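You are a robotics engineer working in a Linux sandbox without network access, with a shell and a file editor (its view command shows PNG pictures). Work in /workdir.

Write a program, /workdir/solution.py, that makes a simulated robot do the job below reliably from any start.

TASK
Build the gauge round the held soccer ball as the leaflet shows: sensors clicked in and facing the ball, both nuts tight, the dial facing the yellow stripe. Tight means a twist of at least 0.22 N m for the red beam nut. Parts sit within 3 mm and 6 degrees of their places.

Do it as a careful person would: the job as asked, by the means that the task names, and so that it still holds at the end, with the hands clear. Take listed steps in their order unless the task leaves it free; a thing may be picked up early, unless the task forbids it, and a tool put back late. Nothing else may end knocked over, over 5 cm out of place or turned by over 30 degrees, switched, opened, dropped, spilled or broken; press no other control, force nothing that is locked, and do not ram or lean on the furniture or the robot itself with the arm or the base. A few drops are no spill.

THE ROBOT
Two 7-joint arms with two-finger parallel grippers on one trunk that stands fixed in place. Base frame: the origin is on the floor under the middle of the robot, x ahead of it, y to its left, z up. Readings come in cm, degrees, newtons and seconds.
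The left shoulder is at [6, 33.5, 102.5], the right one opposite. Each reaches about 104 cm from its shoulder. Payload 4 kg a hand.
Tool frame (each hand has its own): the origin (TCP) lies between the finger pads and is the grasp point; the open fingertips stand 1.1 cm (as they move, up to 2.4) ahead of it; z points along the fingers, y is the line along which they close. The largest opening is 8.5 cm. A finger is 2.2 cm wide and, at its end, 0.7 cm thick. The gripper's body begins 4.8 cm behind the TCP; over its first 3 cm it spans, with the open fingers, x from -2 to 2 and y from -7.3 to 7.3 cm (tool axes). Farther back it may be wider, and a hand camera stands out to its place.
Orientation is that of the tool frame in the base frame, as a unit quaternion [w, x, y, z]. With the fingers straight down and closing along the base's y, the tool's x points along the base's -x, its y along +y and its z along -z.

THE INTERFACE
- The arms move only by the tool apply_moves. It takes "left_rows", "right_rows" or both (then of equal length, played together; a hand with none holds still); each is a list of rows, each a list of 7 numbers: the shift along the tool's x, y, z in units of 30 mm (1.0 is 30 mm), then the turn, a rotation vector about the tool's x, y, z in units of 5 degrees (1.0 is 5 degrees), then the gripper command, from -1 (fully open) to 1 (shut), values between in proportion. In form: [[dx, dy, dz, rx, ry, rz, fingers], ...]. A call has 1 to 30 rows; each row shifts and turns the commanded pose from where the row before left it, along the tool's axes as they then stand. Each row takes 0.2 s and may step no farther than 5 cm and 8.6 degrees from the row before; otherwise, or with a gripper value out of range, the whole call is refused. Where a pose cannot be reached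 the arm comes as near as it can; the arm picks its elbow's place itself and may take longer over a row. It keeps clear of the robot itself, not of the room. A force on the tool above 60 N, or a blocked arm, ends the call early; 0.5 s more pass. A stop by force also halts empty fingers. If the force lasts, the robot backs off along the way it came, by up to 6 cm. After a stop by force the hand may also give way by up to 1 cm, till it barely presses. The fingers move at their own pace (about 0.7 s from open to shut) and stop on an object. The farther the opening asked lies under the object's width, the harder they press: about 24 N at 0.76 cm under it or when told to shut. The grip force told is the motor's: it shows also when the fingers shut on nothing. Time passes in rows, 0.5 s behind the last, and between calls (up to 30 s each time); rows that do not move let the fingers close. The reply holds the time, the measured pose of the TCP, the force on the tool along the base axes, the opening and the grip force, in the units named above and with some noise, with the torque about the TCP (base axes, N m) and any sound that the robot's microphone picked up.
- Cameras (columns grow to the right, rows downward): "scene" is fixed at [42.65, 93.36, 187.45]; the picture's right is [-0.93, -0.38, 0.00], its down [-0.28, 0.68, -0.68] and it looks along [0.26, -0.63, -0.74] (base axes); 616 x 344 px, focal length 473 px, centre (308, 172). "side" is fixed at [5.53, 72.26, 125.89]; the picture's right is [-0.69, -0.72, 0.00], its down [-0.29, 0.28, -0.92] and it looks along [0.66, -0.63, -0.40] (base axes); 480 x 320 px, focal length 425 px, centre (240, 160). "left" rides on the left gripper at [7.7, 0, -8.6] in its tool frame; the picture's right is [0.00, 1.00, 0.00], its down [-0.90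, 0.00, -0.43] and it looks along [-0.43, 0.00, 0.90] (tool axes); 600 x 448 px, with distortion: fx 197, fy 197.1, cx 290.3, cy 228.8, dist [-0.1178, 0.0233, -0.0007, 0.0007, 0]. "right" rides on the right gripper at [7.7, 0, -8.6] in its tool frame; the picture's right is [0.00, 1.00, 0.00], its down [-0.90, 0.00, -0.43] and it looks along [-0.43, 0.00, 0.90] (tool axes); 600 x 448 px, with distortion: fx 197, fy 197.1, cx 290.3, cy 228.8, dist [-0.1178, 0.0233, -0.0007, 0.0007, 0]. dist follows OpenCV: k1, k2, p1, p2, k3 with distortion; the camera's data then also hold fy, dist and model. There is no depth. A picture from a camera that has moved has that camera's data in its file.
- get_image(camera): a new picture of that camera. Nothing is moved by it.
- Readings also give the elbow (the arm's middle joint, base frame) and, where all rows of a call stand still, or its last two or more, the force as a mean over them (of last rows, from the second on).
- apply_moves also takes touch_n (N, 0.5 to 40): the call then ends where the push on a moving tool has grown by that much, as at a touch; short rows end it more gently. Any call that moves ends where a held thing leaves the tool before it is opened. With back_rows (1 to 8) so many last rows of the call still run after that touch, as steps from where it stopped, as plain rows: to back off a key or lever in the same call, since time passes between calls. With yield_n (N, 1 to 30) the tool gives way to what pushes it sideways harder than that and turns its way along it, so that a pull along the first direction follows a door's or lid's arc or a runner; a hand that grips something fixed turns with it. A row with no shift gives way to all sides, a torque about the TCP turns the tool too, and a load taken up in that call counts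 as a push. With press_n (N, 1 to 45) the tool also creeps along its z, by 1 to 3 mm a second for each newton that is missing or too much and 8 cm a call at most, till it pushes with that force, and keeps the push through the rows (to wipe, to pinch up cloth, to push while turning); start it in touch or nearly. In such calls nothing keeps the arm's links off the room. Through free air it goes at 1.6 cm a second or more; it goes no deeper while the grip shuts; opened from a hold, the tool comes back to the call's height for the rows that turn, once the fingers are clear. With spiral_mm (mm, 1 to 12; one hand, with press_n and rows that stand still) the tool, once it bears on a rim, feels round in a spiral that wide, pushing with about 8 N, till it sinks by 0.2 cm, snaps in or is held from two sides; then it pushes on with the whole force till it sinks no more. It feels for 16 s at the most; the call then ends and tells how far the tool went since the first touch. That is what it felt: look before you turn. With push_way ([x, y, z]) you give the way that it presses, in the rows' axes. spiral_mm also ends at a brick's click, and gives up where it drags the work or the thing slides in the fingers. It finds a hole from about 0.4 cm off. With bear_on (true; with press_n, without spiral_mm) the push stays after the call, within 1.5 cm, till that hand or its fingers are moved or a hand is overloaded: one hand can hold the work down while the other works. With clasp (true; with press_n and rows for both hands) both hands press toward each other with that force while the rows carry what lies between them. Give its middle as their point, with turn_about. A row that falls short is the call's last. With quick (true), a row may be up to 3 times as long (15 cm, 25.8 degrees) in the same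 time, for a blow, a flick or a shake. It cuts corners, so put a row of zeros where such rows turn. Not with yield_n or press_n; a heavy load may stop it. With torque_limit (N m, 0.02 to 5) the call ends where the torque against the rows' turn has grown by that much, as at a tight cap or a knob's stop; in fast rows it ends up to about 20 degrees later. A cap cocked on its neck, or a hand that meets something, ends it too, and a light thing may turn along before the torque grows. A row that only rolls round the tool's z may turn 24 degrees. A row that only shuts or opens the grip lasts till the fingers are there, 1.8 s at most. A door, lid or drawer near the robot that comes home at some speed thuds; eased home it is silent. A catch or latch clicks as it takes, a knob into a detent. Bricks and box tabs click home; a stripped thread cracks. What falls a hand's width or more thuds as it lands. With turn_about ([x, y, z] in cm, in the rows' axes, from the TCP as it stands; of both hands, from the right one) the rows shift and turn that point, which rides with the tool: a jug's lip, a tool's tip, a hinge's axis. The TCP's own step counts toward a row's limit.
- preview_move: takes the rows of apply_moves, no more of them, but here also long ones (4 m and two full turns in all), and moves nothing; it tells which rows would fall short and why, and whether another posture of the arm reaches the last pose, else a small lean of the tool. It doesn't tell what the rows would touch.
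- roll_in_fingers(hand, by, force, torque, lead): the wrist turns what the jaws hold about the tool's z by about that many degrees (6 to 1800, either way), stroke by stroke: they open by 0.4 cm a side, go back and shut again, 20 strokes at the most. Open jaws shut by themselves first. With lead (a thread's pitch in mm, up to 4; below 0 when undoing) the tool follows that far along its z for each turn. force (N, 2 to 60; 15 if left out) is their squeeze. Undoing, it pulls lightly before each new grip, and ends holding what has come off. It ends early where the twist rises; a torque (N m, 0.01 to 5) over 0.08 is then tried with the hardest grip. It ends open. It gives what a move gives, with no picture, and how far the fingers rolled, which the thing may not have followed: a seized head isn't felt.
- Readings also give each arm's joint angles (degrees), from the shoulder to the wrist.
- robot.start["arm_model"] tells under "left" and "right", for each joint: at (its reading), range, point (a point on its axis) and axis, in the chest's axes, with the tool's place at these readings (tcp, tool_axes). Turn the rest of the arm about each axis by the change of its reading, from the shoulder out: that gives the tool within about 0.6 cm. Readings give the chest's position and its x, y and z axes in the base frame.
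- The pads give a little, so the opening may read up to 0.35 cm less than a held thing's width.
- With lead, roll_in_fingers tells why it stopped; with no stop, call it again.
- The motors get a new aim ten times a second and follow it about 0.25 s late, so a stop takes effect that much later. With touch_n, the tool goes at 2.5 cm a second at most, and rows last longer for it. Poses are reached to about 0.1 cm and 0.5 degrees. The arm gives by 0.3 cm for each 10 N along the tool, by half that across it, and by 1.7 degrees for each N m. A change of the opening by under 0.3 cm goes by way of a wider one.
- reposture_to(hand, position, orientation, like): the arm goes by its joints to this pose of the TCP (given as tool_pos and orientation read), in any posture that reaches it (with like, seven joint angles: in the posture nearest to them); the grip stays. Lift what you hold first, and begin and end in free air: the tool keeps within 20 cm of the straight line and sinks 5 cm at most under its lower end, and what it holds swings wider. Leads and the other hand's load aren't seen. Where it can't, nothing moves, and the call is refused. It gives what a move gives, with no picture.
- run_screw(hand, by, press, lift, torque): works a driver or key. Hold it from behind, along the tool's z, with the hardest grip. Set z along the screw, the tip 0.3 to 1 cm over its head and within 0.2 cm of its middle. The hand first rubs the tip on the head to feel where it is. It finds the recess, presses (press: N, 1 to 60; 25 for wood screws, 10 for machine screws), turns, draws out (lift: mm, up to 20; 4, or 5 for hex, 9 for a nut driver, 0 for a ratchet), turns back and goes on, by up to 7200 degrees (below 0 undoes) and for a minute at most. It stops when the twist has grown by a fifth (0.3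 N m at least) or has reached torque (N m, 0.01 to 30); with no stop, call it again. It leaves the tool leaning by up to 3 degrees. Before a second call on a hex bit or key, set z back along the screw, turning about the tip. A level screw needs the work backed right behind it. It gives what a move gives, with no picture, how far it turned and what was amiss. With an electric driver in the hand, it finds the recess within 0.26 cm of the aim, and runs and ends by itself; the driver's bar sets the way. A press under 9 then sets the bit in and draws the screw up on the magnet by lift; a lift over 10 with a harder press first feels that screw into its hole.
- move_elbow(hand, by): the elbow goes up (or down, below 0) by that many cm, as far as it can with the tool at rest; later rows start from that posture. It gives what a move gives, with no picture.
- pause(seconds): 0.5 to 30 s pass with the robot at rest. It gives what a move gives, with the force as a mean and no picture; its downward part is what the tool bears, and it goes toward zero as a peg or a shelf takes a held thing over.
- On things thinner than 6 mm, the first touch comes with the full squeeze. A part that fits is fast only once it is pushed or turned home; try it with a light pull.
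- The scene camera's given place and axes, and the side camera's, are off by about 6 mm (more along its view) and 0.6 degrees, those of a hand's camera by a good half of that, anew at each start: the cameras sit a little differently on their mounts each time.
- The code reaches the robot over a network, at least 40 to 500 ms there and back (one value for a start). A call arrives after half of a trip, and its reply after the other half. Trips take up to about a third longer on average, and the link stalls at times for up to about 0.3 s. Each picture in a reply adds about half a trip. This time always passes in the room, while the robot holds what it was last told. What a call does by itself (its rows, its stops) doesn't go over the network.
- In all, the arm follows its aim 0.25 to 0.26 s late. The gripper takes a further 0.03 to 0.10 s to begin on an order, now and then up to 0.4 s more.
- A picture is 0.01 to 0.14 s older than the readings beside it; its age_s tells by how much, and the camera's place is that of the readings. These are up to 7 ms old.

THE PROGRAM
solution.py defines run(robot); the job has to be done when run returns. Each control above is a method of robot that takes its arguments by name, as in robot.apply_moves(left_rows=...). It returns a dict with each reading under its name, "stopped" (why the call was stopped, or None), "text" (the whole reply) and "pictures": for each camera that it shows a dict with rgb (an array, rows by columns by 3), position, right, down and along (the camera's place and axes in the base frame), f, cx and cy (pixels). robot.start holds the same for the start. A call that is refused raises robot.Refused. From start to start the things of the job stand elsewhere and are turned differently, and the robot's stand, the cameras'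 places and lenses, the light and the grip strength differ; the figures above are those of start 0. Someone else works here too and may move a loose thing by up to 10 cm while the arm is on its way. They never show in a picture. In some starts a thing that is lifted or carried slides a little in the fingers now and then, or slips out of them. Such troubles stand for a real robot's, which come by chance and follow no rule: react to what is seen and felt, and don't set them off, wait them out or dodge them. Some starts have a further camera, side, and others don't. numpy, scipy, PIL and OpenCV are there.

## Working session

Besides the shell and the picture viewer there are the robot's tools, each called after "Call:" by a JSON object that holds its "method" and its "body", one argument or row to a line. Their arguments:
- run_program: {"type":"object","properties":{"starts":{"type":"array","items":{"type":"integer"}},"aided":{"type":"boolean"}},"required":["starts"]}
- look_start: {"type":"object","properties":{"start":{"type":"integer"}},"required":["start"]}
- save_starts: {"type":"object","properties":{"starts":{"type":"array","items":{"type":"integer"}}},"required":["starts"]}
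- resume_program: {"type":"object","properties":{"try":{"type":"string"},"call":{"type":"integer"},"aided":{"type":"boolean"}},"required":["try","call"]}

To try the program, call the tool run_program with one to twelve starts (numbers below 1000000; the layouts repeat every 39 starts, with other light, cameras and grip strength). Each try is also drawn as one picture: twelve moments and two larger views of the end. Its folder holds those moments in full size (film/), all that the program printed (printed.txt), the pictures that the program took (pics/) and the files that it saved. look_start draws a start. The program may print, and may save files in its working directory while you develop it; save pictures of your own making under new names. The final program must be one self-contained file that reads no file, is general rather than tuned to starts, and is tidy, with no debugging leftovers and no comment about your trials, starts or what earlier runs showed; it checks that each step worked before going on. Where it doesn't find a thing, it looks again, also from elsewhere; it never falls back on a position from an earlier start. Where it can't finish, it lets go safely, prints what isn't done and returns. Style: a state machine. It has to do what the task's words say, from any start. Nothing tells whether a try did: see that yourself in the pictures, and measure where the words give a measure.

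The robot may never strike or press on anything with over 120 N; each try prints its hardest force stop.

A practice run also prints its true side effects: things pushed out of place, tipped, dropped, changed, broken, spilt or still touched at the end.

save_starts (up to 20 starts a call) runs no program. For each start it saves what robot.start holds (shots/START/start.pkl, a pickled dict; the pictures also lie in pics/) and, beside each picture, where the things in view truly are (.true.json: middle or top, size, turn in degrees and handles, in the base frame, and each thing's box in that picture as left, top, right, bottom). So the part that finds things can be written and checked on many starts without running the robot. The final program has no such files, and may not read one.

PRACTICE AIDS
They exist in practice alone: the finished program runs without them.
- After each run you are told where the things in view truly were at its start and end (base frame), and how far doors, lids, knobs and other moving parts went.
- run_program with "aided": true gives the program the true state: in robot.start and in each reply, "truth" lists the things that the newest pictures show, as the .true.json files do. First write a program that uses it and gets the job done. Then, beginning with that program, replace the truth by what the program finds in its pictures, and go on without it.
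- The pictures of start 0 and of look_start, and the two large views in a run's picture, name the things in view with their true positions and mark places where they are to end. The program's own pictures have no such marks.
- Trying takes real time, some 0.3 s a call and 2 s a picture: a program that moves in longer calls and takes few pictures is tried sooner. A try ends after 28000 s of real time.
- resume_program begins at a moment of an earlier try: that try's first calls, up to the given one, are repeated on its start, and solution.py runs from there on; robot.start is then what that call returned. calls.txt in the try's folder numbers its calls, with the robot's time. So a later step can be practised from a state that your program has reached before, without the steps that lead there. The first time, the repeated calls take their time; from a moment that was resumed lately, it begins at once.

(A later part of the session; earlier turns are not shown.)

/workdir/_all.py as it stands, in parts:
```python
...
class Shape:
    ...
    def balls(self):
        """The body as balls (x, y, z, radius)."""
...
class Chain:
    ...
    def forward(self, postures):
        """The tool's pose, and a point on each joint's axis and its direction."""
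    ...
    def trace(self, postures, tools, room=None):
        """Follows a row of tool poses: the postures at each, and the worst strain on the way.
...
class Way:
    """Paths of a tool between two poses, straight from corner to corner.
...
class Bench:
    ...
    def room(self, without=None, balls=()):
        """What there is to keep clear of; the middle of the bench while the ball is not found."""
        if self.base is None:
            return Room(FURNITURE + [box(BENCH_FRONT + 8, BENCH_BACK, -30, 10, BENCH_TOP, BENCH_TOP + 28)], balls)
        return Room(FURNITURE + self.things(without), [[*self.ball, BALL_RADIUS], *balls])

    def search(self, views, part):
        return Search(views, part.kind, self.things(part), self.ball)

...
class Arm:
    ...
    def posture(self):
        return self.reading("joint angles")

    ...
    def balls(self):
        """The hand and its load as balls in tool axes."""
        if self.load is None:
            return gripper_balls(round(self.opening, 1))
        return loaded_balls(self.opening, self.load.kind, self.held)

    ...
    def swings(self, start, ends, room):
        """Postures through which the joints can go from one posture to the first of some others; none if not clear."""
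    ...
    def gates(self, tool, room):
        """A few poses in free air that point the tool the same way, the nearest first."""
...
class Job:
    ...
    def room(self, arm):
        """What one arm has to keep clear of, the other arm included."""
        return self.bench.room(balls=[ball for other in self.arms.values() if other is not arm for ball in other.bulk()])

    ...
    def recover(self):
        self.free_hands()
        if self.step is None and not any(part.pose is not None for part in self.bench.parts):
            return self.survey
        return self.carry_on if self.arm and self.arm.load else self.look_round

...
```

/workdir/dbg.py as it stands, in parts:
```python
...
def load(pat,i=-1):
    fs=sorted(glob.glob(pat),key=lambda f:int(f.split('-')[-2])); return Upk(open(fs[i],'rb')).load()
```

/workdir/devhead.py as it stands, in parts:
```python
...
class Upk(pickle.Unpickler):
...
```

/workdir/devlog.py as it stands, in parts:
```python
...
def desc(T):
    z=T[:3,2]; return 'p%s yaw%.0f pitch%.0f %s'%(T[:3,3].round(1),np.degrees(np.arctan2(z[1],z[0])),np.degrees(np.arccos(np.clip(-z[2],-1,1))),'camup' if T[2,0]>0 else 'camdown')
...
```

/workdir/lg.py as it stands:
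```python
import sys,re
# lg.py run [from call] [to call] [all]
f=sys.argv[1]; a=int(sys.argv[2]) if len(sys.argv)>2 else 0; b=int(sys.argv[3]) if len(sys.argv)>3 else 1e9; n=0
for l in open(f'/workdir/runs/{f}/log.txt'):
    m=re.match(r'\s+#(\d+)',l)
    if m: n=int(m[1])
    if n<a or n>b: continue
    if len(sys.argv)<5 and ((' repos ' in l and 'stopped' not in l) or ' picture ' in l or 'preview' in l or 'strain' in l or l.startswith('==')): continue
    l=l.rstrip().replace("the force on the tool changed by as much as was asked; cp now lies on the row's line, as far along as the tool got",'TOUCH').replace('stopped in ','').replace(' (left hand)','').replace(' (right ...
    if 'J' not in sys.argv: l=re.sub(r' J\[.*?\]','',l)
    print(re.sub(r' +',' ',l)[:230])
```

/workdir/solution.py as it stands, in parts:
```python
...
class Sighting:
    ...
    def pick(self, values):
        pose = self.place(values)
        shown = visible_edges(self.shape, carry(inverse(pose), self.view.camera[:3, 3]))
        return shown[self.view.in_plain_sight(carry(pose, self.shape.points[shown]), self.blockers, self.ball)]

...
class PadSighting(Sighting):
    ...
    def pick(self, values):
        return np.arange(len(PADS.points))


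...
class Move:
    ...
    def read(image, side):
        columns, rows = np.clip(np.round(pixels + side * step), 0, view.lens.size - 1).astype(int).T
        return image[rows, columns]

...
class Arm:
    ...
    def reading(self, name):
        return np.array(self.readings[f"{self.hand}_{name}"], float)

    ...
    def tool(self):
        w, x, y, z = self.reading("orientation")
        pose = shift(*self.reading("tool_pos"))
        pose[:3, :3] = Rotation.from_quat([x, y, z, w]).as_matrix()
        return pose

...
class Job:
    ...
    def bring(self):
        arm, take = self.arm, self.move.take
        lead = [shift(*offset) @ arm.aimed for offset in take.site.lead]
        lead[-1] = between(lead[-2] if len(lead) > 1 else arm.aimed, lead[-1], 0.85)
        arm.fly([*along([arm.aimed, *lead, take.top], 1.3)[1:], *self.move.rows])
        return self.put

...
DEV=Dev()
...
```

View /workdir/o.png

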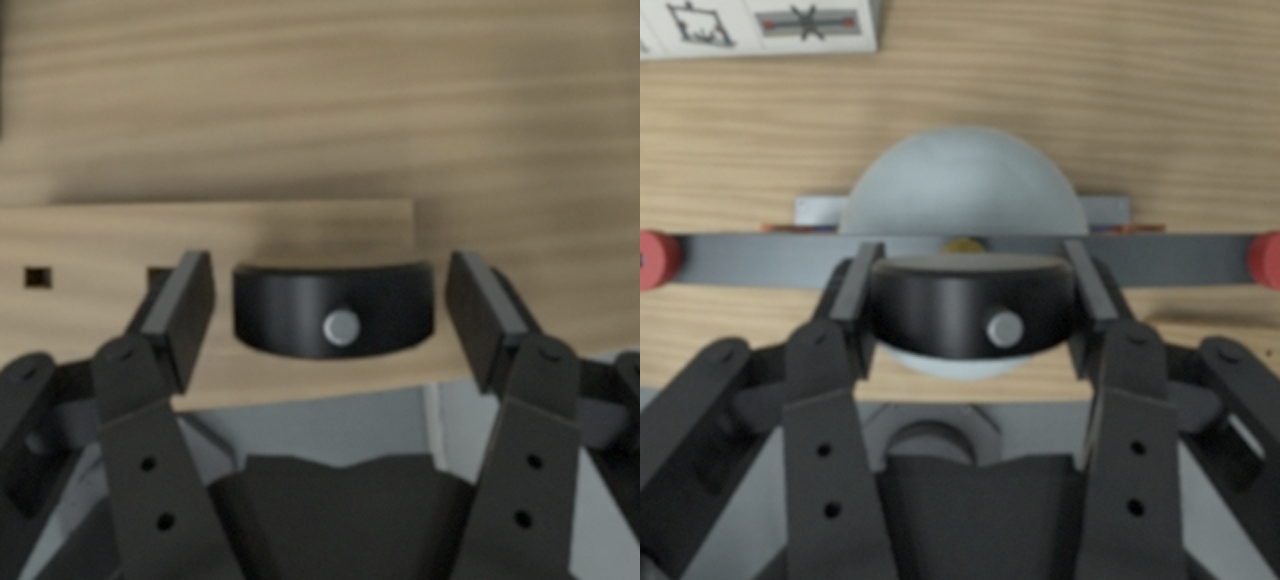

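```bash
cd /workdir && cat build.py && ls runs/021_start24/st_23[0-9]* runs/021_start24/st_24[0-2]* runs/021_start19/st_49* && cat > x1.py <<'E'
UNDER=float(open('/workdir/var.txt').read().split()[0])
_make=DEV.make
def make(robot):
    s=int(re.findall(r'start(\d+)',os.getcwd())[-1])
    DEV.load={24:('021_start24',237),19:('021_start19',493)}[s]; DEV.at='pick'
    return _make(robot)
DEV.make=make
def script(job):
    arm=job.arm; o=arm.open_to
    arm.open_to=lambda w:o(w if w>0 else max(job.move.width-UNDER,0))
    job.pick()
    print('grip',arm.opening,arm.reading('grasp_force'))
    try: job.bring(); print('no slip')
    except Setback as e: print(e, arm.tool[:3,3])
    r=job.robot.pause(seconds=2); print(r['text'][-80:])
DEV.script=script
E
echo 9 > var.txt; python3 build.py dev x1.py; tail -30 solution.py
```

```text
import sys,glob,re,os
src=''.join(open(f).read() for f in sorted(glob.glob('/workdir/src/[a-y]_*.py')))
if sys.argv[1]=='final':
    src=''.join(l for l in src.splitlines(True) if not l.rstrip().endswith('# dev'))
else:
    extra=[open(a).read() if a.endswith('.py') else a for a in sys.argv[2:]]
    src=src+open('/workdir/devhead.py').read()+'\n'+'\n'.join(extra)+'''
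def run(robot):
    job=DEV.make(robot)
    try: job.run()
    except Done: pass
    except Exception:
        import traceback; LOG(traceback.format_exc()); raise
'''
open('/workdir/solution.py','w').write(src)
runs/021_start19/st_493-1062.3-170-pick.pkl
runs/021_start19/st_496-1068.0-172-bring.pkl
runs/021_start19/st_497-1070.5-173-recover.pkl
runs/021_start19/st_497-1070.5-174-look_round.pkl
runs/021_start24/st_237-549.0-114-pick.pkl
runs/021_start24/st_241-557.4-116-bring.pkl
runs/021_start24/st_242-560.4-117-recover.pkl
runs/021_start24/st_242-560.4-118-look_round.pkl
        t=LOG.truth
        return t['things'] if isinstance(t,dict) and 'things' in t else t
NAMES=dict(post='profile post',spacer='square spacer',carrier='sensor carrier',beam='gauge beam',bush='gauge bush',nut='red beam nut',sensor='distance sensor',dial='dial gauge')
CENTRE={k:np.array(v,float) for k,v in dict(post=(0,0,15.3),spacer=(0,0,3),carrier=(1.8,0,1.3),beam=(0,0,.8),bush=(0,0,-.2),nut=(0,0,.9),sensor=(0,0,1.1),dial=(0,0,2.3)).items()}
class Done(Exception): pass
DEV=Dev()

UNDER=float(open('/workdir/var.txt').read().split()[0])
_make=DEV.make
def make(robot):
    s=int(re.findall(r'start(\d+)',os.getcwd())[-1])
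    DEV.load={24:('021_start24',237),19:('021_start19',493)}[s]; DEV.at='pick'
    return _make(robot)
DEV.make=make
def script(job):
    arm=job.arm; o=arm.open_to
    arm.open_to=lambda w:o(w if w>0 else max(job.move.width-UNDER,0))
    job.pick()
    print('grip',arm.opening,arm.reading('grasp_force'))
    try: job.bring(); print('no slip')
    except Setback as e: print(e, arm.tool[:3,3])
    r=job.robot.pause(seconds=2); print(r['text'][-80:])
DEV.script=script

def run(robot):
    job=DEV.make(robot)
    try: job.run()
    except Done: pass
    except Exception:
        import traceback; LOG(traceback.format_exc()); raise
```

Call:
{"method": "resume_program", "body": {
  "try": "021_start24",
  "call": 237,
  "aided": true
}}

```text
start 24: the program crashed; ended at 561 s after 6 calls; force stops 1, the hardest at 64 N; side effects: frame carrier1 on the floor; picture: runs/022_start24/film.png
truly, at the start (base frame, cm): profile post middle [70.3, 17.9, 75.5], turned -83.0 degrees; square spacer middle [85.5, -36.4, 77.0], turned -77.0 degrees; sensor carrier middle [68.3, -38.5, 75.3], turned -93.0 degrees; profile post middle [74.8, 25.6, 75.5], turned -88.0 degrees; square spacer middle [83.1, -44.0, 77.0], turned -118.0 degrees; sensor carrier middle [72.4, -54.6, 75.3], turned -102.0 degrees; gauge beam middle [75.6, 32.0, 74.8], turned -4.0 degrees; gauge bush middle [58.3, 1.8, 75.2], turned -117.0 degrees; dial gauge middle [57.7, -51.9, 80.4], turned -96.0 degrees; distance sensor middle [59.0, -39.9, 79.3], turned -96.0 degrees; red beam nut middle [61.4, 9.8, 74.9], turned -104.0 degrees; distance sensor middle [58.4, -45.3, 79.3], turned -96.0 degrees; red beam nut middle [59.1, -32.2, 74.9], turned -95.0 degrees; soccer ball middle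 [71.8, -9.8, 90.1], turned 150.0 degrees
truly, at the end (base frame, cm): profile post middle [71.8, -27.3, 90.5], turned -90.0 degrees; square spacer middle [71.8, 7.7, 83.2], turned -91.0 degrees; sensor carrier middle [68.9, -38.7, 75.3], turned -100.0 degrees; profile post middle [71.8, 7.7, 90.5], turned -90.0 degrees; square spacer middle [71.8, -27.3, 83.2], turned -90.0 degrees; sensor carrier middle [28.1, -48.1, 1.3], turned -136.0 degrees; gauge beam middle [75.6, 32.0, 74.8], turned -4.0 degrees; gauge bush middle [58.3, 1.8, 75.2], turned -117.0 degrees; dial gauge middle [57.7, -51.9, 80.4], turned -96.0 degrees; distance sensor middle [59.0, -39.9, 79.3], turned -96.0 degrees; red beam nut middle [61.4, 9.8, 74.9], turned -104.0 degrees; distance sensor middle [58.4, -45.3, 79.3], turned -96.0 degrees; red beam nut middle [59.1, -32.2, 74.9], turned -95.0 degrees; soccer ball middle [71.8, -9.8, 90.1], turned 150.0 degrees; gauge block middle [58.4, -45.8, 76.1], turned -96.0 degrees
grip 4.42 28.8
stopped in row 12 (left hand): the held thing left the tool; the commanded pose is now the measured one [ 60.59 -23.07  95.66]
st press of base, trunk or arm so far: 86 N
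stops so far: 3, the hardest at 64 N
Traceback (most recent call last):
  File "solution.py", line 2675, in run
    try: job.run()
         ~~~~~~~^^
  File "solution.py", line 2018, in run
    state = DEV.begin(self, state)  # dev
  File "solution.py", line 2588, in begin
    if s.script: s.script(job); s.enter(job,job.finish); return getattr(job,s.then) if s.then else None
                                ~~~~~~~^^^^^^^^^^^^^^^^
  File "solution.py", line 2606, in enter
    Pk(open('st_%d-%.1f-%d-%s.pkl'%(LOG.n,LOG.t,s.k,state.__name__),'wb')).dump(job)
    ~~~~~~~~~~~~~~~~~~~~~~~~~~~~~~~~~~~~~~~~~~~~~~~~~~~~~~~~~~~~~~~~~~~~~~~~~~~^^^^^
AttributeError: Can't get local object 'script.<locals>.<lambda>'
```

```bash
cd /workdir && sed -i "s/    job.pick()/    job.pick(); del arm.open_to/" x1.py && echo 0.3 > var.txt && python3 build.py dev x1.py; cat runs/022_start24/log.txt | cut -c1-250
```

```text
RESUMED /workdir/runs/021_start24/st_237-549.0-114-pick.pkl 546.60
  #238 t551.0 l apply6 {'touch_n': 6} p[ 56.11 -24.82  76.85] F[-0.2, 0.8, 0.3] T[0.01, -0.04, 0.02] w6.17/0.1 J[30, 82, -57, 87, 146, 68, -116]  hardest press of base, trunk or arm so far: 86 N|stops so far: 3, the hardest at 64 N
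  #239 picture left
  match alone [-0.05 -0.04 -0.  ][-0.  -0.  -0.7] sup 0.89 n 147 sc 0.67 ERR [-0.1   0.02  0.  ] tilt 0/0
  match between [-0.02 -0.02 -0.  ][-0.  -0.  -0.4] sup 0.83 n 424 sc 0.74 ERR [-0.07  0.03 -0.  ] tilt 0/0
  #240 t552.9 l apply1 {'touch_n': 6} p[ 56.33 -24.94  76.76] F[-0.2, 0.6, 0.3] T[-0.01, -0.01, 0.01] w6.17/0.0 J[29, 82, -57, 87, 147, 68, -115]  hardest press of base, trunk or arm so far: 86 N|stops so far: 3, the hardest at 64 N
  #241 t554.7 l apply1  p[ 56.25 -24.93  76.75] F[0.18, 0.02, 0.29] T[0.02, -0.01, 0.01] w4.42/28.8 J[29, 82, -57, 87, 147, 68, -116]  hardest press of base, trunk or arm so far: 86 N|stops so far: 3, the hardest at 64 N
  #242 t557.9 l apply30  p[ 60.59 -23.07  95.66] F[0.6, 0.2, 2.6] T[0.1, 0.19, -0.02] w0.0/21.8 J[19, 64, -66, 88, 129, 56, -96] stopped in row 12 (left hand): the held thing left the tool; cp is now the measured one heard: thud|hardest press of base
== left carrier/finish n 242 cpu 2 mem 165
Traceback (most recent call last):
  File "solution.py", line 2675, in run
    try: job.run()
         ~~~~~~~^^
  File "solution.py", line 2018, in run
    state = DEV.begin(self, state)  # dev
  File "solution.py", line 2588, in begin
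    if s.script: s.script(job); s.enter(job,job.finish); return getattr(job,s.then) if s.then else None
                                ~~~~~~~^^^^^^^^^^^^^^^^
  File "solution.py", line 2606, in enter
    Pk(open('st_%d-%.1f-%d-%s.pkl'%(LOG.n,LOG.t,s.k,state.__name__),'wb')).dump(job)
    ~~~~~~~~~~~~~~~~~~~~~~~~~~~~~~~~~~~~~~~~~~~~~~~~~~~~~~~~~~~~~~~~~~~~~~~~~~~^^^^^
AttributeError: Can't get local object 'script.<locals>.<lambda>'
```

Call:
{"method": "resume_program", "body": {
  "try": "021_start24",
  "call": 237,
  "aided": true
}}

```text
start 24: the program ran to its end; ended at 565 s after 7 calls; force stops 0; side effects: frame carrier1 is still touched; picture: runs/023_start24/film.png
truly, at the start (base frame, cm): profile post middle [70.3, 17.9, 75.5], turned -83.0 degrees; square spacer middle [85.5, -36.4, 77.0], turned -77.0 degrees; sensor carrier middle [68.3, -38.5, 75.3], turned -93.0 degrees; profile post middle [74.8, 25.6, 75.5], turned -88.0 degrees; square spacer middle [83.1, -44.0, 77.0], turned -118.0 degrees; sensor carrier middle [72.4, -54.6, 75.3], turned -102.0 degrees; gauge beam middle [75.6, 32.0, 74.8], turned -4.0 degrees; gauge bush middle [58.3, 1.8, 75.2], turned -117.0 degrees; dial gauge middle [57.7, -51.9, 80.4], turned -96.0 degrees; distance sensor middle [59.0, -39.9, 79.3], turned -96.0 degrees; red beam nut middle [61.4, 9.8, 74.9], turned -104.0 degrees; distance sensor middle [58.4, -45.3, 79.3], turned -96.0 degrees; red beam nut middle [59.1, -32.2, 74.9], turned -95.0 degrees; soccer ball middle [71.8, -9.8, 90.1], turned 150.0 degrees
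truly, at the end (base frame, cm): profile post middle [71.8, -27.3, 90.5], turned -90.0 degrees; square spacer middle [71.8, 7.7, 83.2], turned -91.0 degrees; sensor carrier middle [68.9, -38.7, 75.3], turned -100.0 degrees; profile post middle [71.8, 7.7, 90.5], turned -90.0 degrees; square spacer middle [71.8, -27.3, 83.2], turned -90.0 degrees; sensor carrier middle [71.9, 5.7, 108.4], turned -90.0 degrees; gauge beam middle [75.6, 32.0, 74.8], turned -4.0 degrees; gauge bush middle [58.3, 1.8, 75.2], turned -117.0 degrees; dial gauge middle [57.7, -51.9, 80.4], turned -96.0 degrees; distance sensor middle [59.0, -39.9, 79.3], turned -96.0 degrees; red beam nut middle [61.4, 9.8, 74.9], turned -104.0 degrees; distance sensor middle [58.4, -45.3, 79.3], turned -96.0 degrees; red beam nut middle [59.1, -32.2, 74.9], turned -95.0 degrees; soccer ball middle [71.8, -9.8, 90.1], turned 150.0 degrees; gauge block middle [58.4, -45.8, 76.1], turned -96.0 degrees
grip 4.42 8.5
no slip
st press of base, trunk or arm so far: 86 N
stops so far: 3, the hardest at 64 N
```

```bash
cd /workdir && echo 0.9 > var.txt && python3 build.py dev x1.py
```

```text
(no output)
```

Call:
{"method": "resume_program", "body": {
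  "try": "021_start24",
  "call": 237,
  "aided": true
}}

```text
start 24: the program ran to its end; ended at 565 s after 7 calls; force stops 0; side effects: frame carrier1 is still touched; picture: runs/024_start24/film.png
truly, at the start (base frame, cm): profile post middle [70.3, 17.9, 75.5], turned -83.0 degrees; square spacer middle [85.5, -36.4, 77.0], turned -77.0 degrees; sensor carrier middle [68.3, -38.5, 75.3], turned -93.0 degrees; profile post middle [74.8, 25.6, 75.5], turned -88.0 degrees; square spacer middle [83.1, -44.0, 77.0], turned -118.0 degrees; sensor carrier middle [72.4, -54.6, 75.3], turned -102.0 degrees; gauge beam middle [75.6, 32.0, 74.8], turned -4.0 degrees; gauge bush middle [58.3, 1.8, 75.2], turned -117.0 degrees; dial gauge middle [57.7, -51.9, 80.4], turned -96.0 degrees; distance sensor middle [59.0, -39.9, 79.3], turned -96.0 degrees; red beam nut middle [61.4, 9.8, 74.9], turned -104.0 degrees; distance sensor middle [58.4, -45.3, 79.3], turned -96.0 degrees; red beam nut middle [59.1, -32.2, 74.9], turned -95.0 degrees; soccer ball middle [71.8, -9.8, 90.1], turned 150.0 degrees
truly, at the end (base frame, cm): profile post middle [71.8, -27.3, 90.5], turned -90.0 degrees; square spacer middle [71.8, 7.7, 83.2], turned -91.0 degrees; sensor carrier middle [68.9, -38.7, 75.3], turned -100.0 degrees; profile post middle [71.8, 7.7, 90.5], turned -90.0 degrees; square spacer middle [71.8, -27.3, 83.2], turned -90.0 degrees; sensor carrier middle [71.9, 5.9, 108.4], turned -91.0 degrees; gauge beam middle [75.6, 32.0, 74.8], turned -4.0 degrees; gauge bush middle [58.3, 1.8, 75.2], turned -117.0 degrees; dial gauge middle [57.7, -51.9, 80.4], turned -96.0 degrees; distance sensor middle [59.0, -39.9, 79.3], turned -96.0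 degrees; red beam nut middle [61.4, 9.8, 74.9], turned -104.0 degrees; distance sensor middle [58.4, -45.3, 79.3], turned -96.0 degrees; red beam nut middle [59.1, -32.2, 74.9], turned -95.0 degrees; soccer ball middle [71.8, -9.8, 90.1], turned 150.0 degrees; gauge block middle [58.4, -45.8, 76.1], turned -96.0 degrees
grip 4.42 25.1
no slip
st press of base, trunk or arm so far: 86 N
stops so far: 3, the hardest at 64 N
```

```bash
cd /workdir && rm -f var.txt x1.py && for s in 16 21 22; do echo "== $s"; grep -E "^plan|/plan|SETBACK" runs/021_start$s/log.txt | sed -E 's/ +/ /g; s/== ([a-z ]+)\/plan n ([0-9]+).*/\1 #\2/' | paste -sd' ' | sed -E 's/ (right|left|beam|bush|dial)( [a-z]+)? #/\n\1\2 #/g' | cut -c1-200; done; cat src/f_model.py
```

```text
== 16
right post #37 plan True 0 left 4.66 0.10 p[68.3 18.9 77. ] yaw-16 pitch0 camup 4.80 -> p[ 70.1 -27.2 89.2] yaw-0 pitch90 camup 4.80 SETBACK the fingers met something on their way to it
right post #50 plan True 0 left 4.81 0.10 p[72. 24.9 76.9] yaw104 pitch0 camdown 4.80 -> p[ 70.3 -27.2 89.2] yaw-0 pitch90 camup 4.80
left post #68 plan True 0 left 3.85 0.31 p[71.7 15.3 78.1] yaw-77 pitch4 camup 4.80 -> p[68.9 7.8 87.2] yaw-0 pitch90 camup 4.80 SETBACK it does not go into its place
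right spacer #131 plan True 0 right 3.06 0.29 p[ 82.5 -34.3 79.2] yaw13 pitch60 camup 5.80 -> p[ 71.1 -27.2 85.4] yaw-0 pitch60 camup 5.80
left spacer #159 plan True 0 right 4.38 0.24 p[ 86.3 -47.7 79.2] yaw16 pitch60 camup 5.80 -> p[71.1 7.8 85.4] yaw-0 pitch60 camup 5.80
right carrier #182 plan False 0 right 8.23 0.06 p[ 70.4 -51.9 77.2] yaw-70 pitch20 camup 6.20 -> p[ 57.1 -20.6 77.2] yaw60 pitch20 camup 6.20
right carrier #198 plan True 0 right 4.72 1.45 p[ 56.9 -20.6 76.8] yaw60 pitch60 camup 6.20 -> p[ 71.7 -27.8 89. ] yaw90 pitch60 camup 6.20
left carrier #242 plan False 0 right 6.27 0.16 p[ 66.9 -37.9 77.2] yaw68 pitch30 camup 6.20 -> p[62. 16.8 77.2] yaw90 pitch30 camup 6.20
left carrier #258 plan True 0 left 2.70 0.01 p[62. 18. 76.8] yaw-89 pitch60 camup 6.20 -> p[71.7 8.4 89. ] yaw-90 pitch60 camup 6.20
right sensor #286 plan True 0 right 6.36 0.17 p[ 58.3 -36.5 82.2] yaw177 pitch25 camup 4.20 -> p[ 69.9 -23.1 93.4] yaw6 pitch25 camup 2.80
left sensor #317 plan True 0 right 6.20 0.07 p[ 54.5 -41.8 82.2] yaw-2 pitch30 camup 4.20 -> p[70. 3.7 93.4] yaw-5 pitch30 camup 2.80
beam #348 plan True 0 left 6.30 0.38 p[76.2 37.2 76.6] yaw-20 pitch55 camup 4.80 -> p[ 71.7 -8.6 105.6] yaw-90 pitch55 camup 4.80
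right nut #370 plan True 0 right 5.99 0.00 p[ 56.2 -29.4 77.2] yaw97 pitch30 camup 5.20 -> p[ 71.5 -27.5 107.8] yaw60 pitch30 camup 5.20
left nut #465 plan True 0 left 6.52 0.00 p[56.1 9.6 76.9] yaw28 pitch40 camup 5.20 -> p[ 71.2 7.5 107.5] yaw30 pitch40 camup 5.20
bush #567 plan True 0 right 5.37 0.00 p[55.9 2.3 77.3] yaw-36 pitch60 camup 4.40 -> p[ 70.6 -9. 107. ] yaw-30 pitch60 camup 4.40
dial #586 plan True 0 right 3.84 0.04 p[ 55.5 -48.5 82.5] yaw-3 pitch30 camup 7.40 -> p[ 71.3 -9.7 109. ] yaw-0 pitch30 camup 7.40
== 21
right post #37 plan True 0 left 4.85 0.14 p[70.8 18.8 76.9] yaw158 pitch0 camdown 4.00 -> p[ 70.5 -27.3 87.2] yaw-0 pitch90 camup 4.80
left post #56 plan True 0 left 3.50 0.29 p[71.6 24.3 77.1] yaw102 pitch0 camdown 4.80 -> p[70.2 7.7 87.2] yaw-0 pitch90 camup 4.80
right spacer #79 plan True 0 right 3.31 0.25 p[ 80.5 -41.1 79.3] yaw-30 pitch60 camup 5.80 -> p[ 71.2 -27.3 85.5] yaw-0 pitch60 camup 5.80
left spacer #104 plan True 0 right 4.50 0.19 p[ 80.4 -49.1 79.3] yaw-22 pitch60 camup 5.80 -> p[71.2 7.7 85.5] yaw-0 pitch60 camup 5.80
right carrier #128 plan False 0 right 10.56 0.22 p[ 68.4 -38.7 76.7] yaw85 pitch50 camup 6.20 -> p[ 57.6 -18.3 76.6] yaw120 pitch50 camup 6.20 SETBACK the right arm finds no way to its next place
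right carrier #129 plan False 0 right 10.78 0.00 p[ 66. -54.2 76.3] yaw4 pitch15 camdown 8.54 -> p[ 58.3 -19.2 76.2] yaw60 pitch15 camdown 8.54
right carrier #150 plan True 0 right 5.10 1.04 p[ 56.6 -18.2 76.7] yaw-30 pitch70 camup 6.20 -> p[ 71.9 -27.7 89. ] yaw90 pitch70 camup 6.20
left carrier #174 plan False 0 right 6.26 0.19 p[ 68.4 -38.7 77.3] yaw85 pitch30 camup 6.20 -> p[62. 16.8 77.2] yaw90 pitch30 camup 6.20
left carrier #189 plan True 0 left 2.84 0.01 p[62.1 18. 76.8] yaw-90 pitch60 camup 6.20 -> p[71.9 8.3 89.1] yaw-90 pitch60 camup 6.20
right sensor #218 plan True 0 right 6.41 0.14 p[ 59.2 -37.3 82.3] yaw-176 pitch25 camup 4.20 -> p[ 70.1 -23.2 93.4] yaw6 pitch25 camup 2.80
left sensor #252 plan True 0 right 6.04 0.09 p[ 56.1 -43.1 82.3] yaw4 pitch30 camup 4.20 -> p[70.2 3.6 93.4] yaw-5 pitch30 camup 2.80
beam #276 plan True 0 left 6.34 0.43 p[76.3 30.9 76.5] yaw-2 pitch55 camup 4.80 -> p[ 71.9 -8.7 105.6] yaw-90 pitch55 camup 4.80
right nut #296 plan True 0 right 5.90 0.00 p[ 58. -29.6 77.2] yaw75 pitch30 camup 5.20 -> p[ 71.7 -27.6 107.8] yaw60 pitch30 camup 5.20
left nut #381 plan True 0 left 6.50 0.00 p[56.8 9.4 77. ] yaw27 pitch40 camup 5.20 -> p[ 71.3 7.4 107.6] yaw30 pitch40 camup 5.20
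bush #458 plan True 0 right 5.29 0.00 p[57.6 -1.3 77.3] yaw-26 pitch60 camup 4.40 -> p[ 70.7 -9.2 107. ] yaw-30 pitch60 camup 4.40
dial #480 plan True 0 right 3.83 0.00 p[ 58. -49.6 82.5] yaw4 pitch30 camup 7.40 -> p[ 71.5 -9.8 109. ] yaw-0 pitch30 camup 7.40
== 22
right post #37 plan True 0 left 4.51 0.12 p[71.3 17.3 77.1] yaw-99 pitch0 camdown 4.80 -> p[ 70.1 -27.2 87.2] yaw-0 pitch90 camup 4.80
left post #55 plan True 0 left 3.62 0.19 p[68. 26.9 76.9] yaw83 pitch0 camup 4.80 -> p[70.4 7.8 89.2] yaw-0 pitch90 camup 4.80
right spacer #77 plan True 0 right 2.88 0.29 p[ 77.5 -39.2 79.3] yaw-13 pitch60 camup 5.80 -> p[ 71.1 -27.2 85.4] yaw-0 pitch60 camup 5.80
left spacer #113 plan True 0 right 3.96 0.22 p[ 85.3 -36.7 79.2] yaw10 pitch60 camup 5.80 -> p[71.1 7.8 85.4] yaw-0 pitch60 camup 5.80
right carrier #138 plan False 0 right 8.22 0.34 p[ 64.6 -36.7 77.2] yaw-86 pitch30 camup 6.20 -> p[ 57. -20.8 77.2] yaw60 pitch30 camup 6.20
right carrier #154 plan True 0 right 4.80 1.51 p[ 56.7 -20.4 76.8] yaw60 pitch60 camup 6.20 -> p[ 71.7 -27.8 89.1] yaw90 pitch60 camup 6.20
left carrier #187 plan False 0 right 7.20 0.00 p[ 66.6 -52.9 77.3] yaw-107 pitch20 camup 6.20 -> p[ 56.4 -18.1 77.2] yaw-30 pitch20 camup 6.20
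left carrier #210 plan True 0 left 3.56 0.24 p[ 56.4 -17.9 76.8] yaw-30 pitch60 camup 6.20 -> p[71.8 8.4 89.1] yaw-90 pitch60 camup 6.20 SETBACK stopped in row 10 (left hand): the held thing left the 
left carrier #240 plan True 0 left 4.12 0.24 p[ 54.6 -17.2 76.8] yaw-25 pitch60 camup 6.20 -> p[71.8 8.4 89.1] yaw-90 pitch60 camup 6.20
right sensor #260 plan True 0 right 6.34 0.10 p[ 57.6 -36.8 82.2] yaw-177 pitch25 camup 4.20 -> p[ 70. -23.1 93.4] yaw6 pitch25 camup 2.80
left sensor #291 plan True 0 right 6.13 0.10 p[ 54.4 -42.5 82.3] yaw3 pitch30 camup 4.20 -> p[70. 3.7 93.4] yaw-5 pitch30 camup 2.80
beam #315 plan True 0 left 6.46 0.42 p[70.9 36.8 76.6] yaw3 pitch55 camup 4.80 -> p[ 71.8 -8.6 105.6] yaw-90 pitch55 camup 4.80
right nut #336 plan True 0 right 6.35 0.39 p[ 57.1 -29.3 77.2] yaw-47 pitch30 camup 5.20 -> p[ 71.6 -27.5 107.8] yaw60 pitch30 camup 5.20
left nut #456 plan True 0 left 6.52 0.00 p[56.5 10.2 76.9] yaw34 pitch40 camup 5.20 -> p[ 71.2 7.5 107.6] yaw30 pitch40 camup 5.20
bush #560 plan True 0 left 5.32 0.00 p[60.9 4.4 77.3] yaw-81 pitch60 camup 4.40 -> p[ 71.4 -8.4 107. ] yaw-75 pitch60 camup 4.40 SETBACK stopped in row 7 (left hand): the held thing left the tool; the
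bush #586 plan True 0 right 5.34 0.00 p[60.3 3.4 77.7] yaw-19 pitch40 camup 4.40 -> p[ 71. -9.5 107.4] yaw-15 pitch40 camup 4.40 SETBACK stopped in row 9 (right hand): the held thing left the tool; th
bush #609 plan True 0 right 5.35 0.00 p[59.9 2.7 77.7] yaw-8 pitch40 camup 4.40 -> p[ 71. -9.5 107.4] yaw-15 pitch40 camup 4.40
dial #628 plan True 0 right 3.83 0.05 p[ 56.1 -49.1 82.5] yaw2 pitch30 camup 7.40 -> p[ 71.4 -9.7 109. ] yaw-0 pitch30 camup 7.40


# --------------------------------------------------------------------------- what is where

BLOCK_TOP = BENCH_TOP + BLOCK_HEIGHT
SEARCH_ORDER = (BEAM, POST, SPACER, CARRIER, NUT, BUSH, DIAL, SENSOR)      # what is found masks later searches


def in_block(pose):
    return lean(pose) < 15 and abs(pose[2, 3] - BLOCK_TOP) < 1


class Part:
    """One of the gauge's parts; its pose is None while it is held or not known."""

    def __init__(self, kind):
        self.kind, self.pose, self.last_seen = kind, None, None
        self.level = True       # whether it rests flat on something level
        self.fast = False       # whether it has clicked in or been tightened
        self.built = False
        self.hole = None        # where it stood in the block
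        self.views = []         # those that show it where it now is

    @property
    def middle(self):
        return carry(self.pose, self.kind.middle)

    def freedom(self, pose):
        return lying(self.kind, pose) if self.level else propped(self.kind, pose, 0.5)

    def forget(self, place=None):
        self.last_seen = self.middle if place is None else place
        self.pose, self.views = None, []


class Bench:
    """What is known of the things on the bench."""

    def __init__(self, kinds):
        self.parts = [Part(kind) for kind in sorted(kinds, key=SEARCH_ORDER.index)]
        self.base = self.block = None

    @property
    def ball(self):
        return carry(self.base, BALL_HEIGHT * UP)

    def things(self, without=None):
        """The boxes of all that is known on the bench."""
        boxes = placed(self.base, BASE.boxes) + ([] if self.block is None else placed(self.block, BLOCK.boxes))
        for part in self.parts:
            if part.pose is not None and part is not without:
                boxes += placed(part.pose, part.kind.shape.boxes)
        return boxes

    def room(self, without=None, balls=()):
        """What there is to keep clear of; the middle of the bench while the ball is not found."""
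        if self.base is None:
            return Room(FURNITURE + [box(BENCH_FRONT + 8, BENCH_BACK, -30, 10, BENCH_TOP, BENCH_TOP + 28)], balls)
        return Room(FURNITURE + self.things(without), [[*self.ball, BALL_RADIUS], *balls])

    def search(self, views, part):
        return Search(views, part.kind, self.things(part), self.ball)

    def find(self, part, views):
        """Looks for a part in some views: first as it is delivered, then however it may have come to lie."""
        kind, search = part.kind, self.search(views, part)
        # The block and the plate stay in, since small parts may stand on them.
        search.leave_out([solid for solid in self.things(part) if solid[1].prod() < 50 or solid[2] or kind.long])
        rests = [raised(rest, BENCH_TOP) for rest in kind.rests]
        if kind in (SENSOR, DIAL):
            rests.insert(0, shift(*-kind.middle[:2], BLOCK_TOP))
        match, part.level = search.anywhere(rests[:1]) if part.last_seen is None else None, True
        if not (match and match.sure):
            match = search.anywhere(rests + [raised(rest, PLATE_THICKNESS) for rest in rests])
            leaning = match and search.near(match.pose, propped(kind, match.pose, 2))
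            DEV.found(part, match); DEV.found(part, leaning)  # dev
            if leaning and leaning.merit > match.merit + 0.08:
                match, part.level = leaning, False
        DEV.found(part, match)  # dev
        if match and match.sure:
            part.pose = match.pose
            self.place_block()

    def place_block(self):
        """The block stands under the dial, and runs from there to the sensors."""
        standing = {part.kind: part.pose for part in self.parts if part.pose is not None and in_block(part.pose)}
        if DIAL in standing:
            end = standing[DIAL] @ turn(z=-90)
            if SENSOR in standing:
                x, y, _ = end[:3, 3] - standing[SENSOR][:3, 3]
                end = moved_to(turn(z=math.degrees(math.atan2(y, x))), end[:3, 3])
            self.block = end @ shift(-DIAL_HOLE)

    def review(self, view):
        """Forgets the loose parts that a view shows to be gone from their places; tells whether there are any."""
        near = [part for part in self.parts if part.pose is not None and not part.built
                and np.linalg.norm(part.middle - view.camera[:3, 3]) < 35]
        gone = [part for part in near if self.search([view], part).fit(part.pose, part.freedom(part.pose)).refuted]
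        DEV.review(self, view, near)  # dev
        for part in gone:
            part.forget()
        return bool(gone)

    def free_places(self, part, rest):
        """Poses of one rest in which a part could be set down."""
        kind = part.kind
        yaws = spins(30)[:max(1, 12 // len(kind.alike)) if rest[2, 2] > 0.99 else 12]
        spots = itertools.product((68, 74) if kind.long else (58, 62, 68), range(-54, 40, 7))
        poses = np.array([shift(x, y, BENCH_TOP) @ yaw @ rest for x, y in spots for yaw in yaws])
        poses = poses[on_bench(carry(poses, kind.balls[:, :3]), 2).all(1)]
        return poses[Room([LEAFLET, *self.things(part)], [*self.ball, BALL_RADIUS]).tool_gaps(poses, kind.balls) > 1.5]
```

```bash
cd /workdir && python3 lg.py 021_start18 76 112 all J | grep -v picture | cut -c1-200 | head -70; python3 lg.py 021_start23 100 135 J | grep -B6 -A2 "fell short"; cat dbg.py
```

```text
 #76 t174.6 l apply1 p[69.6 7.71 94.74] F[-0.4 0.5 -2.4] T[0.0 0.02 -0.04] w3.01/43.7 J[57 67 29 110 -46 -76 -15]
 #77 t177.0 l apply26 {touch_n: 5} p[69.59 7.67 93.9 ] F[0.1 -0.6 0.2] T[0.01 0.04 -0.02] w3.01/43.4 J[57 68 28 110 -46 -76 -15] row 7: TOUCH
height 4.64
 #78 t178.3 l apply2 p[69.55 7.67 94.68] F[0.3 -0.2 -1.8] T[-0.01 0.05 0.0] w3.01/44.2 J[58 67 29 110 -46 -76 -15]
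 #79 t179.7 l apply2 p[70.22 7.7 94.67] F[0.3 0.1 -2.9] T[-0.02 0.03 -0.01] w3.01/43.7 J[57 67 29 109 -46 -75 -14]
 #80 t184.0 l apply26 {touch_n: 5} p[70.21 7.71 90.14] F[1.2 -0.6 -3.9] T[-0.08 -0.1 0.0] w3.01/43.6 J[56 74 27 106 -48 -78 -16] row 17: TOUCH
height 0.89
== left post/sink n 80 cpu 57 mem 255
== left post/release n 80 cpu 57 mem 255
 #81 t185.3 l apply1 p[70.22 7.7 90.42] F[0.29 -0.29 -1.74] T[-0.01 -0.04 0.0] w4.82/0.1 J[56 73 27 106 -48 -77 -16]
 #82 t187.0 l apply4 p[62.3 7.74 89.13] F[0.3 -0.4 0.7] T[-0.04 0.02 0.02] w4.82/0.0 J[63 74 23 116 -55 -85 -20]
== left post/inspect n 82 cpu 57 mem 255
 match inspect [-0.14 -0.08 -0.21][ 0.1 -0.1 0.3] sup 0.86 n 128 sc 0.40 ERR [-0.26 -0.08 -0.18] tilt 0/0
== left post/next_step n 83 cpu 57 mem 255
== left post/next_step n 83 cpu 57 mem 255
== right spacer/plan n 83 cpu 57 mem 255
plan True 0 right 3.70 0.56 p[ 76.9 -49.9 79.3] yaw31 pitch60 camup 5.80 -> p[ 71. -27.3 85.5] yaw-0 pitch60 camup 5.80
== right spacer/approach n 83 cpu 60 mem 255
 strain inf 1.30
 preview every row is in reach
 #85 t195.0 l apply3 p[62.27 7.62 97.15] F[0.5 0.3 -0.8] T[-0.01 0.01 0.01] w4.82/0.1 J[64 62 26 122 -51 -81 -15]
 #86 t197.2 l repos p[67.08 18.95 87. ] F[-0.1 -0.2 -0.8] T[0.0 -0.01 0.05] w4.82/0.0 J[39 55 10 119 -46 -64 -10]
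 swung off 0.62
 #87 t199.4 l repos p[68.86 24.61 84.43] F[-0.3 0.4 0.1] T[-0.02 0.04 0.01] w4.82/0.1 J[15 47 -7 116 -41 -46 -5]
 swung off 1.49
 #88 t202.8 l repos p[69.81 33.54 99.86] F[-0.3 -0.8 -0.3] T[0.01 -0.03 0.03] w4.82/0.1 J[-36 31 -41 111 -30 -11 5]
 swung off 2.39
 #89 t206.1 l repos p[ 59.67 41.06 114.53] F[0.4 -0.8 0.1] T[-0.03 -0.02 0.01] w4.82/0.0 J[-86 16 -75 106 -22 24 19]
 swung off 1.81
 #90 t209.2 l repos p[ 45.97 44.97 110.97] F[-0.1 -0.3 0.2] T[0.02 -0.02 0.01] w4.82/0.1 J[-129 2 -105 101 -9 57 28]
 swung off 8.48
 preview every row is in reach
 #92 t211.4 l apply4 p[ 41.96 38.12 108.06] F[0.3 0.2 1.1] T[0.0 -0.05 0.0] w4.82/0.0 J[-135 13 -131 113 10 51 1]
 #93 t213.1 r apply1 p[ 42.02 -42.02 107.98] F[0.15 0.17 0.18] T[0.01 0.02 0.01] w5.85/0.0 J[-74 -10 -42 112 -24 56 41]
 strain inf 1.16
SETBACK the right arm finds no way to its next place
== right spacer/recover n 93 cpu 65 mem 255
== right spacer/look_round n 93 cpu 65 mem 255
== right spacer/next_step n 93 cpu 65 mem 255
== right spacer/plan n 93 cpu 65 mem 255
plan True 0 right 4.45 0.20 p[ 75.7 -50.6 80.3] yaw31 pitch50 camup 5.80 -> p[ 69.6 -27.3 86.5] yaw-0 pitch50 camup 5.80
== right spacer/approach n 93 cpu 68 mem 255
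 #94 t220.6 r apply1 p[ 42.02 -42.02 107.98] F[-0.11 0.01 -0.1] T[0.01 -0.01 0.0] w5.85/0.1 J[-74 -10 -42 112 -24 56 41]
 strain inf 0.80
SETBACK the right arm finds no way to its next place
== right spacer/recover n 94 cpu 71 mem 255
== right spacer/look_round n 94 cpu 71 mem 255
== right spacer/next_step n 94 cpu 71 mem 255
== right spacer/plan n 94 cpu 71 mem 255
plan False 0 right 5.46 0.00 p[ 77.2 -49.7 79.4] yaw31 pitch20 camup 5.80 -> p[ 67.8 -47.1 79.4] yaw30 pitch20 camup 5.80
== right spacer/approach n 94 cpu 83 mem 255
 #95 t235.9 r apply1 p[ 42.02 -42.02 107.98] F[0.27 -0.21 0.08] T[0.02 0.02 0.01] w5.85/0.0 J[-74 -10 -42 112 -24 56 41]
 strain 1.33 0.60
 #96 t238.6 r repos p[ 51.57 -45.28 108.83] F[0.2 0.0 0.0] T[0.01 -0.04 0.01] w5.85/0.1 J[-47 9 -21 96 -21 58 50]
 swung off 0.90
 #97 t240.9 r repos p[ 61.99 -45. 99.94] F[-0.2 -0.4 0.1] T[0.02 -0.04 -0.01] w5.78/0.0 J[-21 29 -2 80 -17 59 58]
 swung off 0.81
 preview every row is in reach
 #99 t243.8 r apply7 p[ 74.91 -51.18 86.91] F[0.7 -0.2 0.4] T[-0.02 -0.03 -0.01] w5.78/0.0 J[-22 56 -1 54 -17 60 60]
 match approach [-0.03 -0.01 0. ][-0. 0. 0.2] sup 0.99 n 91 sc 0.80 ERR [-0.19 0.03 0.05] tilt 0/0
== right spacer/pick n 100 cpu 83 mem 255
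 #101 t249.1 r apply5 {touch_n: 6} p[ 77.23 -49.63 79.39] F[-0.2 -0.1 0.7] T[0.0 0.01 -0.02] w5.78/0.0 J[-20 63 -2 52 -18 54 60]
 match alone [ 0.03 -0.04 0. ][-0. 0. 0.3] sup 0.97 n 128 sc 0.54 ERR [-0.15 -0.01 0.05] tilt 0/0
 match between [ 0.02 -0.03 0. ][-0. -0. -0.1] sup 0.95 n 212 sc 0.70 ERR [-0.17 0. 0.05] tilt 0/0
 #103 t251.9 r apply1 p[ 77.22 -49.65 79.47] F[-0.05 0.14 -0.08] T[0.02 0.0 0.01] w3.99/43.8 J[-20 63 -2 52 -17 54 60]
== right spacer/bring n 103 cpu 84 mem 255
 #104 t254.6 r apply9 p[ 67.74 -47.11 84.58] F[-1.0 0.1 0.5] T[-0.01 0.0 0.01] w3.99/43.6 J[-22 46 -3 79 -20 44 63]
== right spacer/put n 104 cpu 84 mem 255
 match hold [ 0.1 -0.02 -0. ][-0.2 0.1 -0.1] sup 0.83 n 95 sc 0.34 ERR [-0.13 -0.04 0.12] tilt 0/0 prior [-0.2 -0.09 0.08]
 #106 t256.7 r apply1 p[ 67.77 -47.09 84.47] F[0.0 -0.2 -0.5] T[0.02 0.01 -0.01] w3.99/43.8 J[-22 46 -3 79 -20 44 63]
 match between [0.01 0. 0.01][ 0. 0. -0.2] sup 0.91 n 252 sc 0.53 ERR [-0.01 -0.09 -0.03] tilt 0/0
 #127 t250.0 r apply1 {touch_n: 6} p[ 80.42 -39.29 79.25] F[-0.9 -0.1 0.5] T[0.02 0.02 0.04] w5.78/0.0 J[23 64 32 97 -14 -28 -26]
 #128 t251.7 r apply1 p[ 80.43 -39.27 79.28] F[0.13 0.0 0.15] T[0.03 0.0 -0.02] w4.0/36.5 J[23 64 32 97 -14 -28 -26]
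== left spacer/bring n 128 cpu 81 mem 256
 #129 t258.4 r apply30 p[ 72.37 -0.79 113.12] F[-0.4 -0.5 -0.2] T[-0.01 -0.02 0.01] w4.0/35.8 J[71 41 59 77 1 26 -41]
 #130 t259.8 r apply4 p[ 71.78 6.1 112.26] F[-1.6 -14.8 2.7] T[-0.93 0.06 0.02] w4.0/36.9 J[73 46 58 68 1 33 -43]
SETBACK the right arm fell short
== left spacer/recover n 130 cpu 81 mem 256
== left spacer/carry_on n 130 cpu 81 mem 256
import sys,glob; sys.path.insert(0,'/workdir')
import solution as S
from solution import *
class R:
    class Refused(Exception): pass
DEV.robot=R()
def load(pat,i=-1):
    fs=sorted(glob.glob(pat),key=lambda f:int(f.split('-')[-2])); return Upk(open(fs[i],'rb')).load()
```

```bash
cd /workdir && export OPENBLAS_NUM_THREADS=1 && python3 build.py dev && python3 lg.py 021_start23 130 140 | head -12; cat > t2.py <<'E'
from dbg import *
import re
cases=[]
for f in sorted(glob.glob('runs/021_start*/log.txt')):
    L=open(f).read().split('\n')
    for i,l in enumerate(L):
        if l.startswith('SETBACK') and 'finds no way' in l:
            n=int(re.search(r' n (\d+)',L[i+1])[1]); tag=next(x for x in L[i::-1] if x.startswith('=='))
            if 'approach' not in tag: print(f,tag); continue
            k=sum(x.startswith('==') for x in L[:i+2])
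            cases.append(glob.glob(f.replace('log.txt',f'st_*-{k}-recover.pkl'))[0])
pickle.dump(cases,open('noway.pkl','wb'))
for c in cases:
    job=Upk(open(c,'rb')).load(); arm=job.arm; mv=job.move; room=job.room(arm); goal=mv.take.back
    print(c,desc(goal),'now',arm.posture.round(),'\n   want',mv.postures.round().tolist()[:3],'elbow',arm.chain.forward(mv.postures)[1][:3,3].round().tolist())
    for gate in arm.gates(goal,room):
        rows=Way(arm.chain,room,arm.balls(),gate,goal).rows()
        if rows is None: print('  gate',gate[:3,3],'no rows'); continue
        trail,strains=arm.chain.trace(mv.postures,[*rows[::-1],gate]); starts=trail[-1,np.isfinite(strains)]
        s2=arm.chain.trace(starts,[gate,*rows,*mv.path],room)[1] if len(starts) else None
        print('  gate',gate[:3,3],len(rows),strains,s2, None if s2 is None else [len(arm.swings(arm.posture,starts[i:i+1],room)) for i in range(len(starts))])
E
python3 t2.py
```

```text
 #130 t259.8 r apply4 p[ 71.78 6.1 112.26] F[-1.6 -14.8 2.7] T[-0.93 0.06 0.02] w4.0/36.9
SETBACK the right arm fell short
 match hold [-0.13 -0. 0.03][ 0. -0.2 -0. ] sup 0.47 n 54 sc 0.42 ERR [-0.62 0.07 2.39] tilt 20/2 prior [-0.58 0.07 2.51]
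 match wide hold [-2.45 -0.04 0.96][-0.2 7.5 -0. ] sup 0.75 n 89 sc 0.73 ERR [-0.68 0. 0.02] tilt 20/8 prior [-0.58 0.07 2.51]
 #133 t264.0 r apply5 p[ 71.54 7.46 120.03] F[-0.1 -0.3 -0.5] T[0.02 -0.01 0.02] w4.0/36.3
 swung off 0.35
 swung off 0.49
 #137 t271.1 r apply9 p[62.13 16.12 86.89] F[-0.2 -0.2 -0.8] T[-0.02 0.04 0.01] w4.0/35.8
 match hold [-0.05 0. 0.01][ 0.2 0.3 -0.2] sup 0.73 n 86 sc 0.62 ERR [-0.59 0.04 0.24] tilt 15/1 prior [-0.59 0.05 0.29]
 #139 t272.4 r apply1 p[62.19 16.01 86.74] F[-0.3 -0.1 -0.5] T[0.0 0.03 -0.01] w4.0/36.6
 #140 t275.6 r apply19 {touch_n: 5} p[62.11 16.04 82.51] F[-0.5 0.4 0.6] T[0.01 0.02 0.02] w4.0/37.1 row 13: TOUCH
height 0.68Traceback (most recent call last):
  File "/workdir/t2.py", line 11, in <module>
    cases.append(glob.glob(f.replace('log.txt',f'st_*-{k}-recover.pkl'))[0])
                 ~~~~~~~~~~~~~~~~~~~~~~~~~~~~~~~~~~~~~~~~~~~~~~~~~~~~~~~^^^
IndexError: list index out of range
```

```bash
cd /workdir && export OPENBLAS_NUM_THREADS=1 && sed -i "s/k=sum(x.startswith('==') for x in L\[:i+2\])/k=sum(x.startswith('==') for x in L[:i+2])/; s/glob.glob(f.replace('log.txt',f'st_\*-{k}-recover.pkl'))\[0\]/min(glob.glob(f.replace('log.txt',f'st_{n}-*-recover.pkl')),key=lambda g:abs(int(g.split('-')[-2])-k))/" t2.py && python3 t2.py
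```

```text
Traceback (most recent call last):
  File "/workdir/t2.py", line 11, in <module>
    cases.append(min(glob.glob(f.replace('log.txt',f'st_{n}-*-recover.pkl')),key=lambda g:abs(int(g.split('-')[-2])-k)))
                 ~~~^^^^^^^^^^^^^^^^^^^^^^^^^^^^^^^^^^^^^^^^^^^^^^^^^^^^^^^^^^^^^^^^^^^^^^^^^^^^^^^^^^^^^^^^^^^^^^^^^^^
ValueError: min() iterable argument is empty
```

```bash
cd /workdir && export OPENBLAS_NUM_THREADS=1 && ls runs/021_start17 runs/021_start18 | grep -c st_; ls runs/021_start17 | grep recover;  ls runs/021_start18 | grep recover; grep -A1 "finds no way" runs/021_start17/log.txt; df -h . | tail -1
```

```text
285
st_107-224.9-42-recover.pkl
st_108-233.2-47-recover.pkl
st_328-728.8-158-recover.pkl
st_450-1081.5-179-recover.pkl
st_540-1347.7-200-recover.pkl
st_549-1359.2-204-recover.pkl
st_128-311.8-61-recover.pkl
st_129-332.2-66-recover.pkl
st_129-332.2-70-recover.pkl
st_129-332.2-74-recover.pkl
st_140-376.8-78-recover.pkl
st_141-397.1-83-recover.pkl
st_141-397.1-87-recover.pkl
st_142-421.0-92-recover.pkl
st_93-213.1-30-recover.pkl
st_94-220.6-35-recover.pkl
SETBACK the right arm finds no way to its next place
== left spacer/recover n 107 cpu 71 mem 256
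--
SETBACK the right arm finds no way to its next place
== left spacer/recover n 108 cpu 79 mem 256
/dev/vda        252G   17G   65G  21% /
```

```bash
cd /workdir && export OPENBLAS_NUM_THREADS=1 && sed -i "s/            if 'approach' not in tag/            if 'recover' not in L[i+1]: continue\n            if 'approach' not in tag/" t2.py && python3 t2.py
```

```text
runs/021_start17/st_107-224.9-42-recover.pkl p[ 77.9 -41.   83.2] yaw57 pitch60 camup now [ 23.  39.  17. 131.  -2. -48. -12.] 
   want [[-22.0, 70.0, 16.0, 57.0, -81.0, 77.0, 123.0], [-15.0, 72.0, 32.0, 58.0, -94.0, 85.0, 124.0], [-28.0, 69.0, -0.0, 57.0, -68.0, 69.0, 121.0]] elbow [[43.0, -48.0, 117.0], [44.0, -44.0, 115.0], [40.0, -52.0, 117.0]]Traceback (most recent call last):
  File "/workdir/t2.py", line 22, in <module>
    print('  gate',gate[:3,3],len(rows),strains,s2, None if s2 is None else [len(arm.swings(arm.posture,starts[i:i+1],room)) for i in range(len(starts))])
                                                                                 ~~~~~~~~~~^^^^^^^^^^^^^^^^^^^^^^^^^^^^^^^^
  File "/workdir/solution.py", line 1881, in swings
    hub = np.array(self.robot.start["arm_model"][self.hand]["at"])
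                   ^^^^^^^^^^^^^^^^
AttributeError: 'R' object has no attribute 'start'
```

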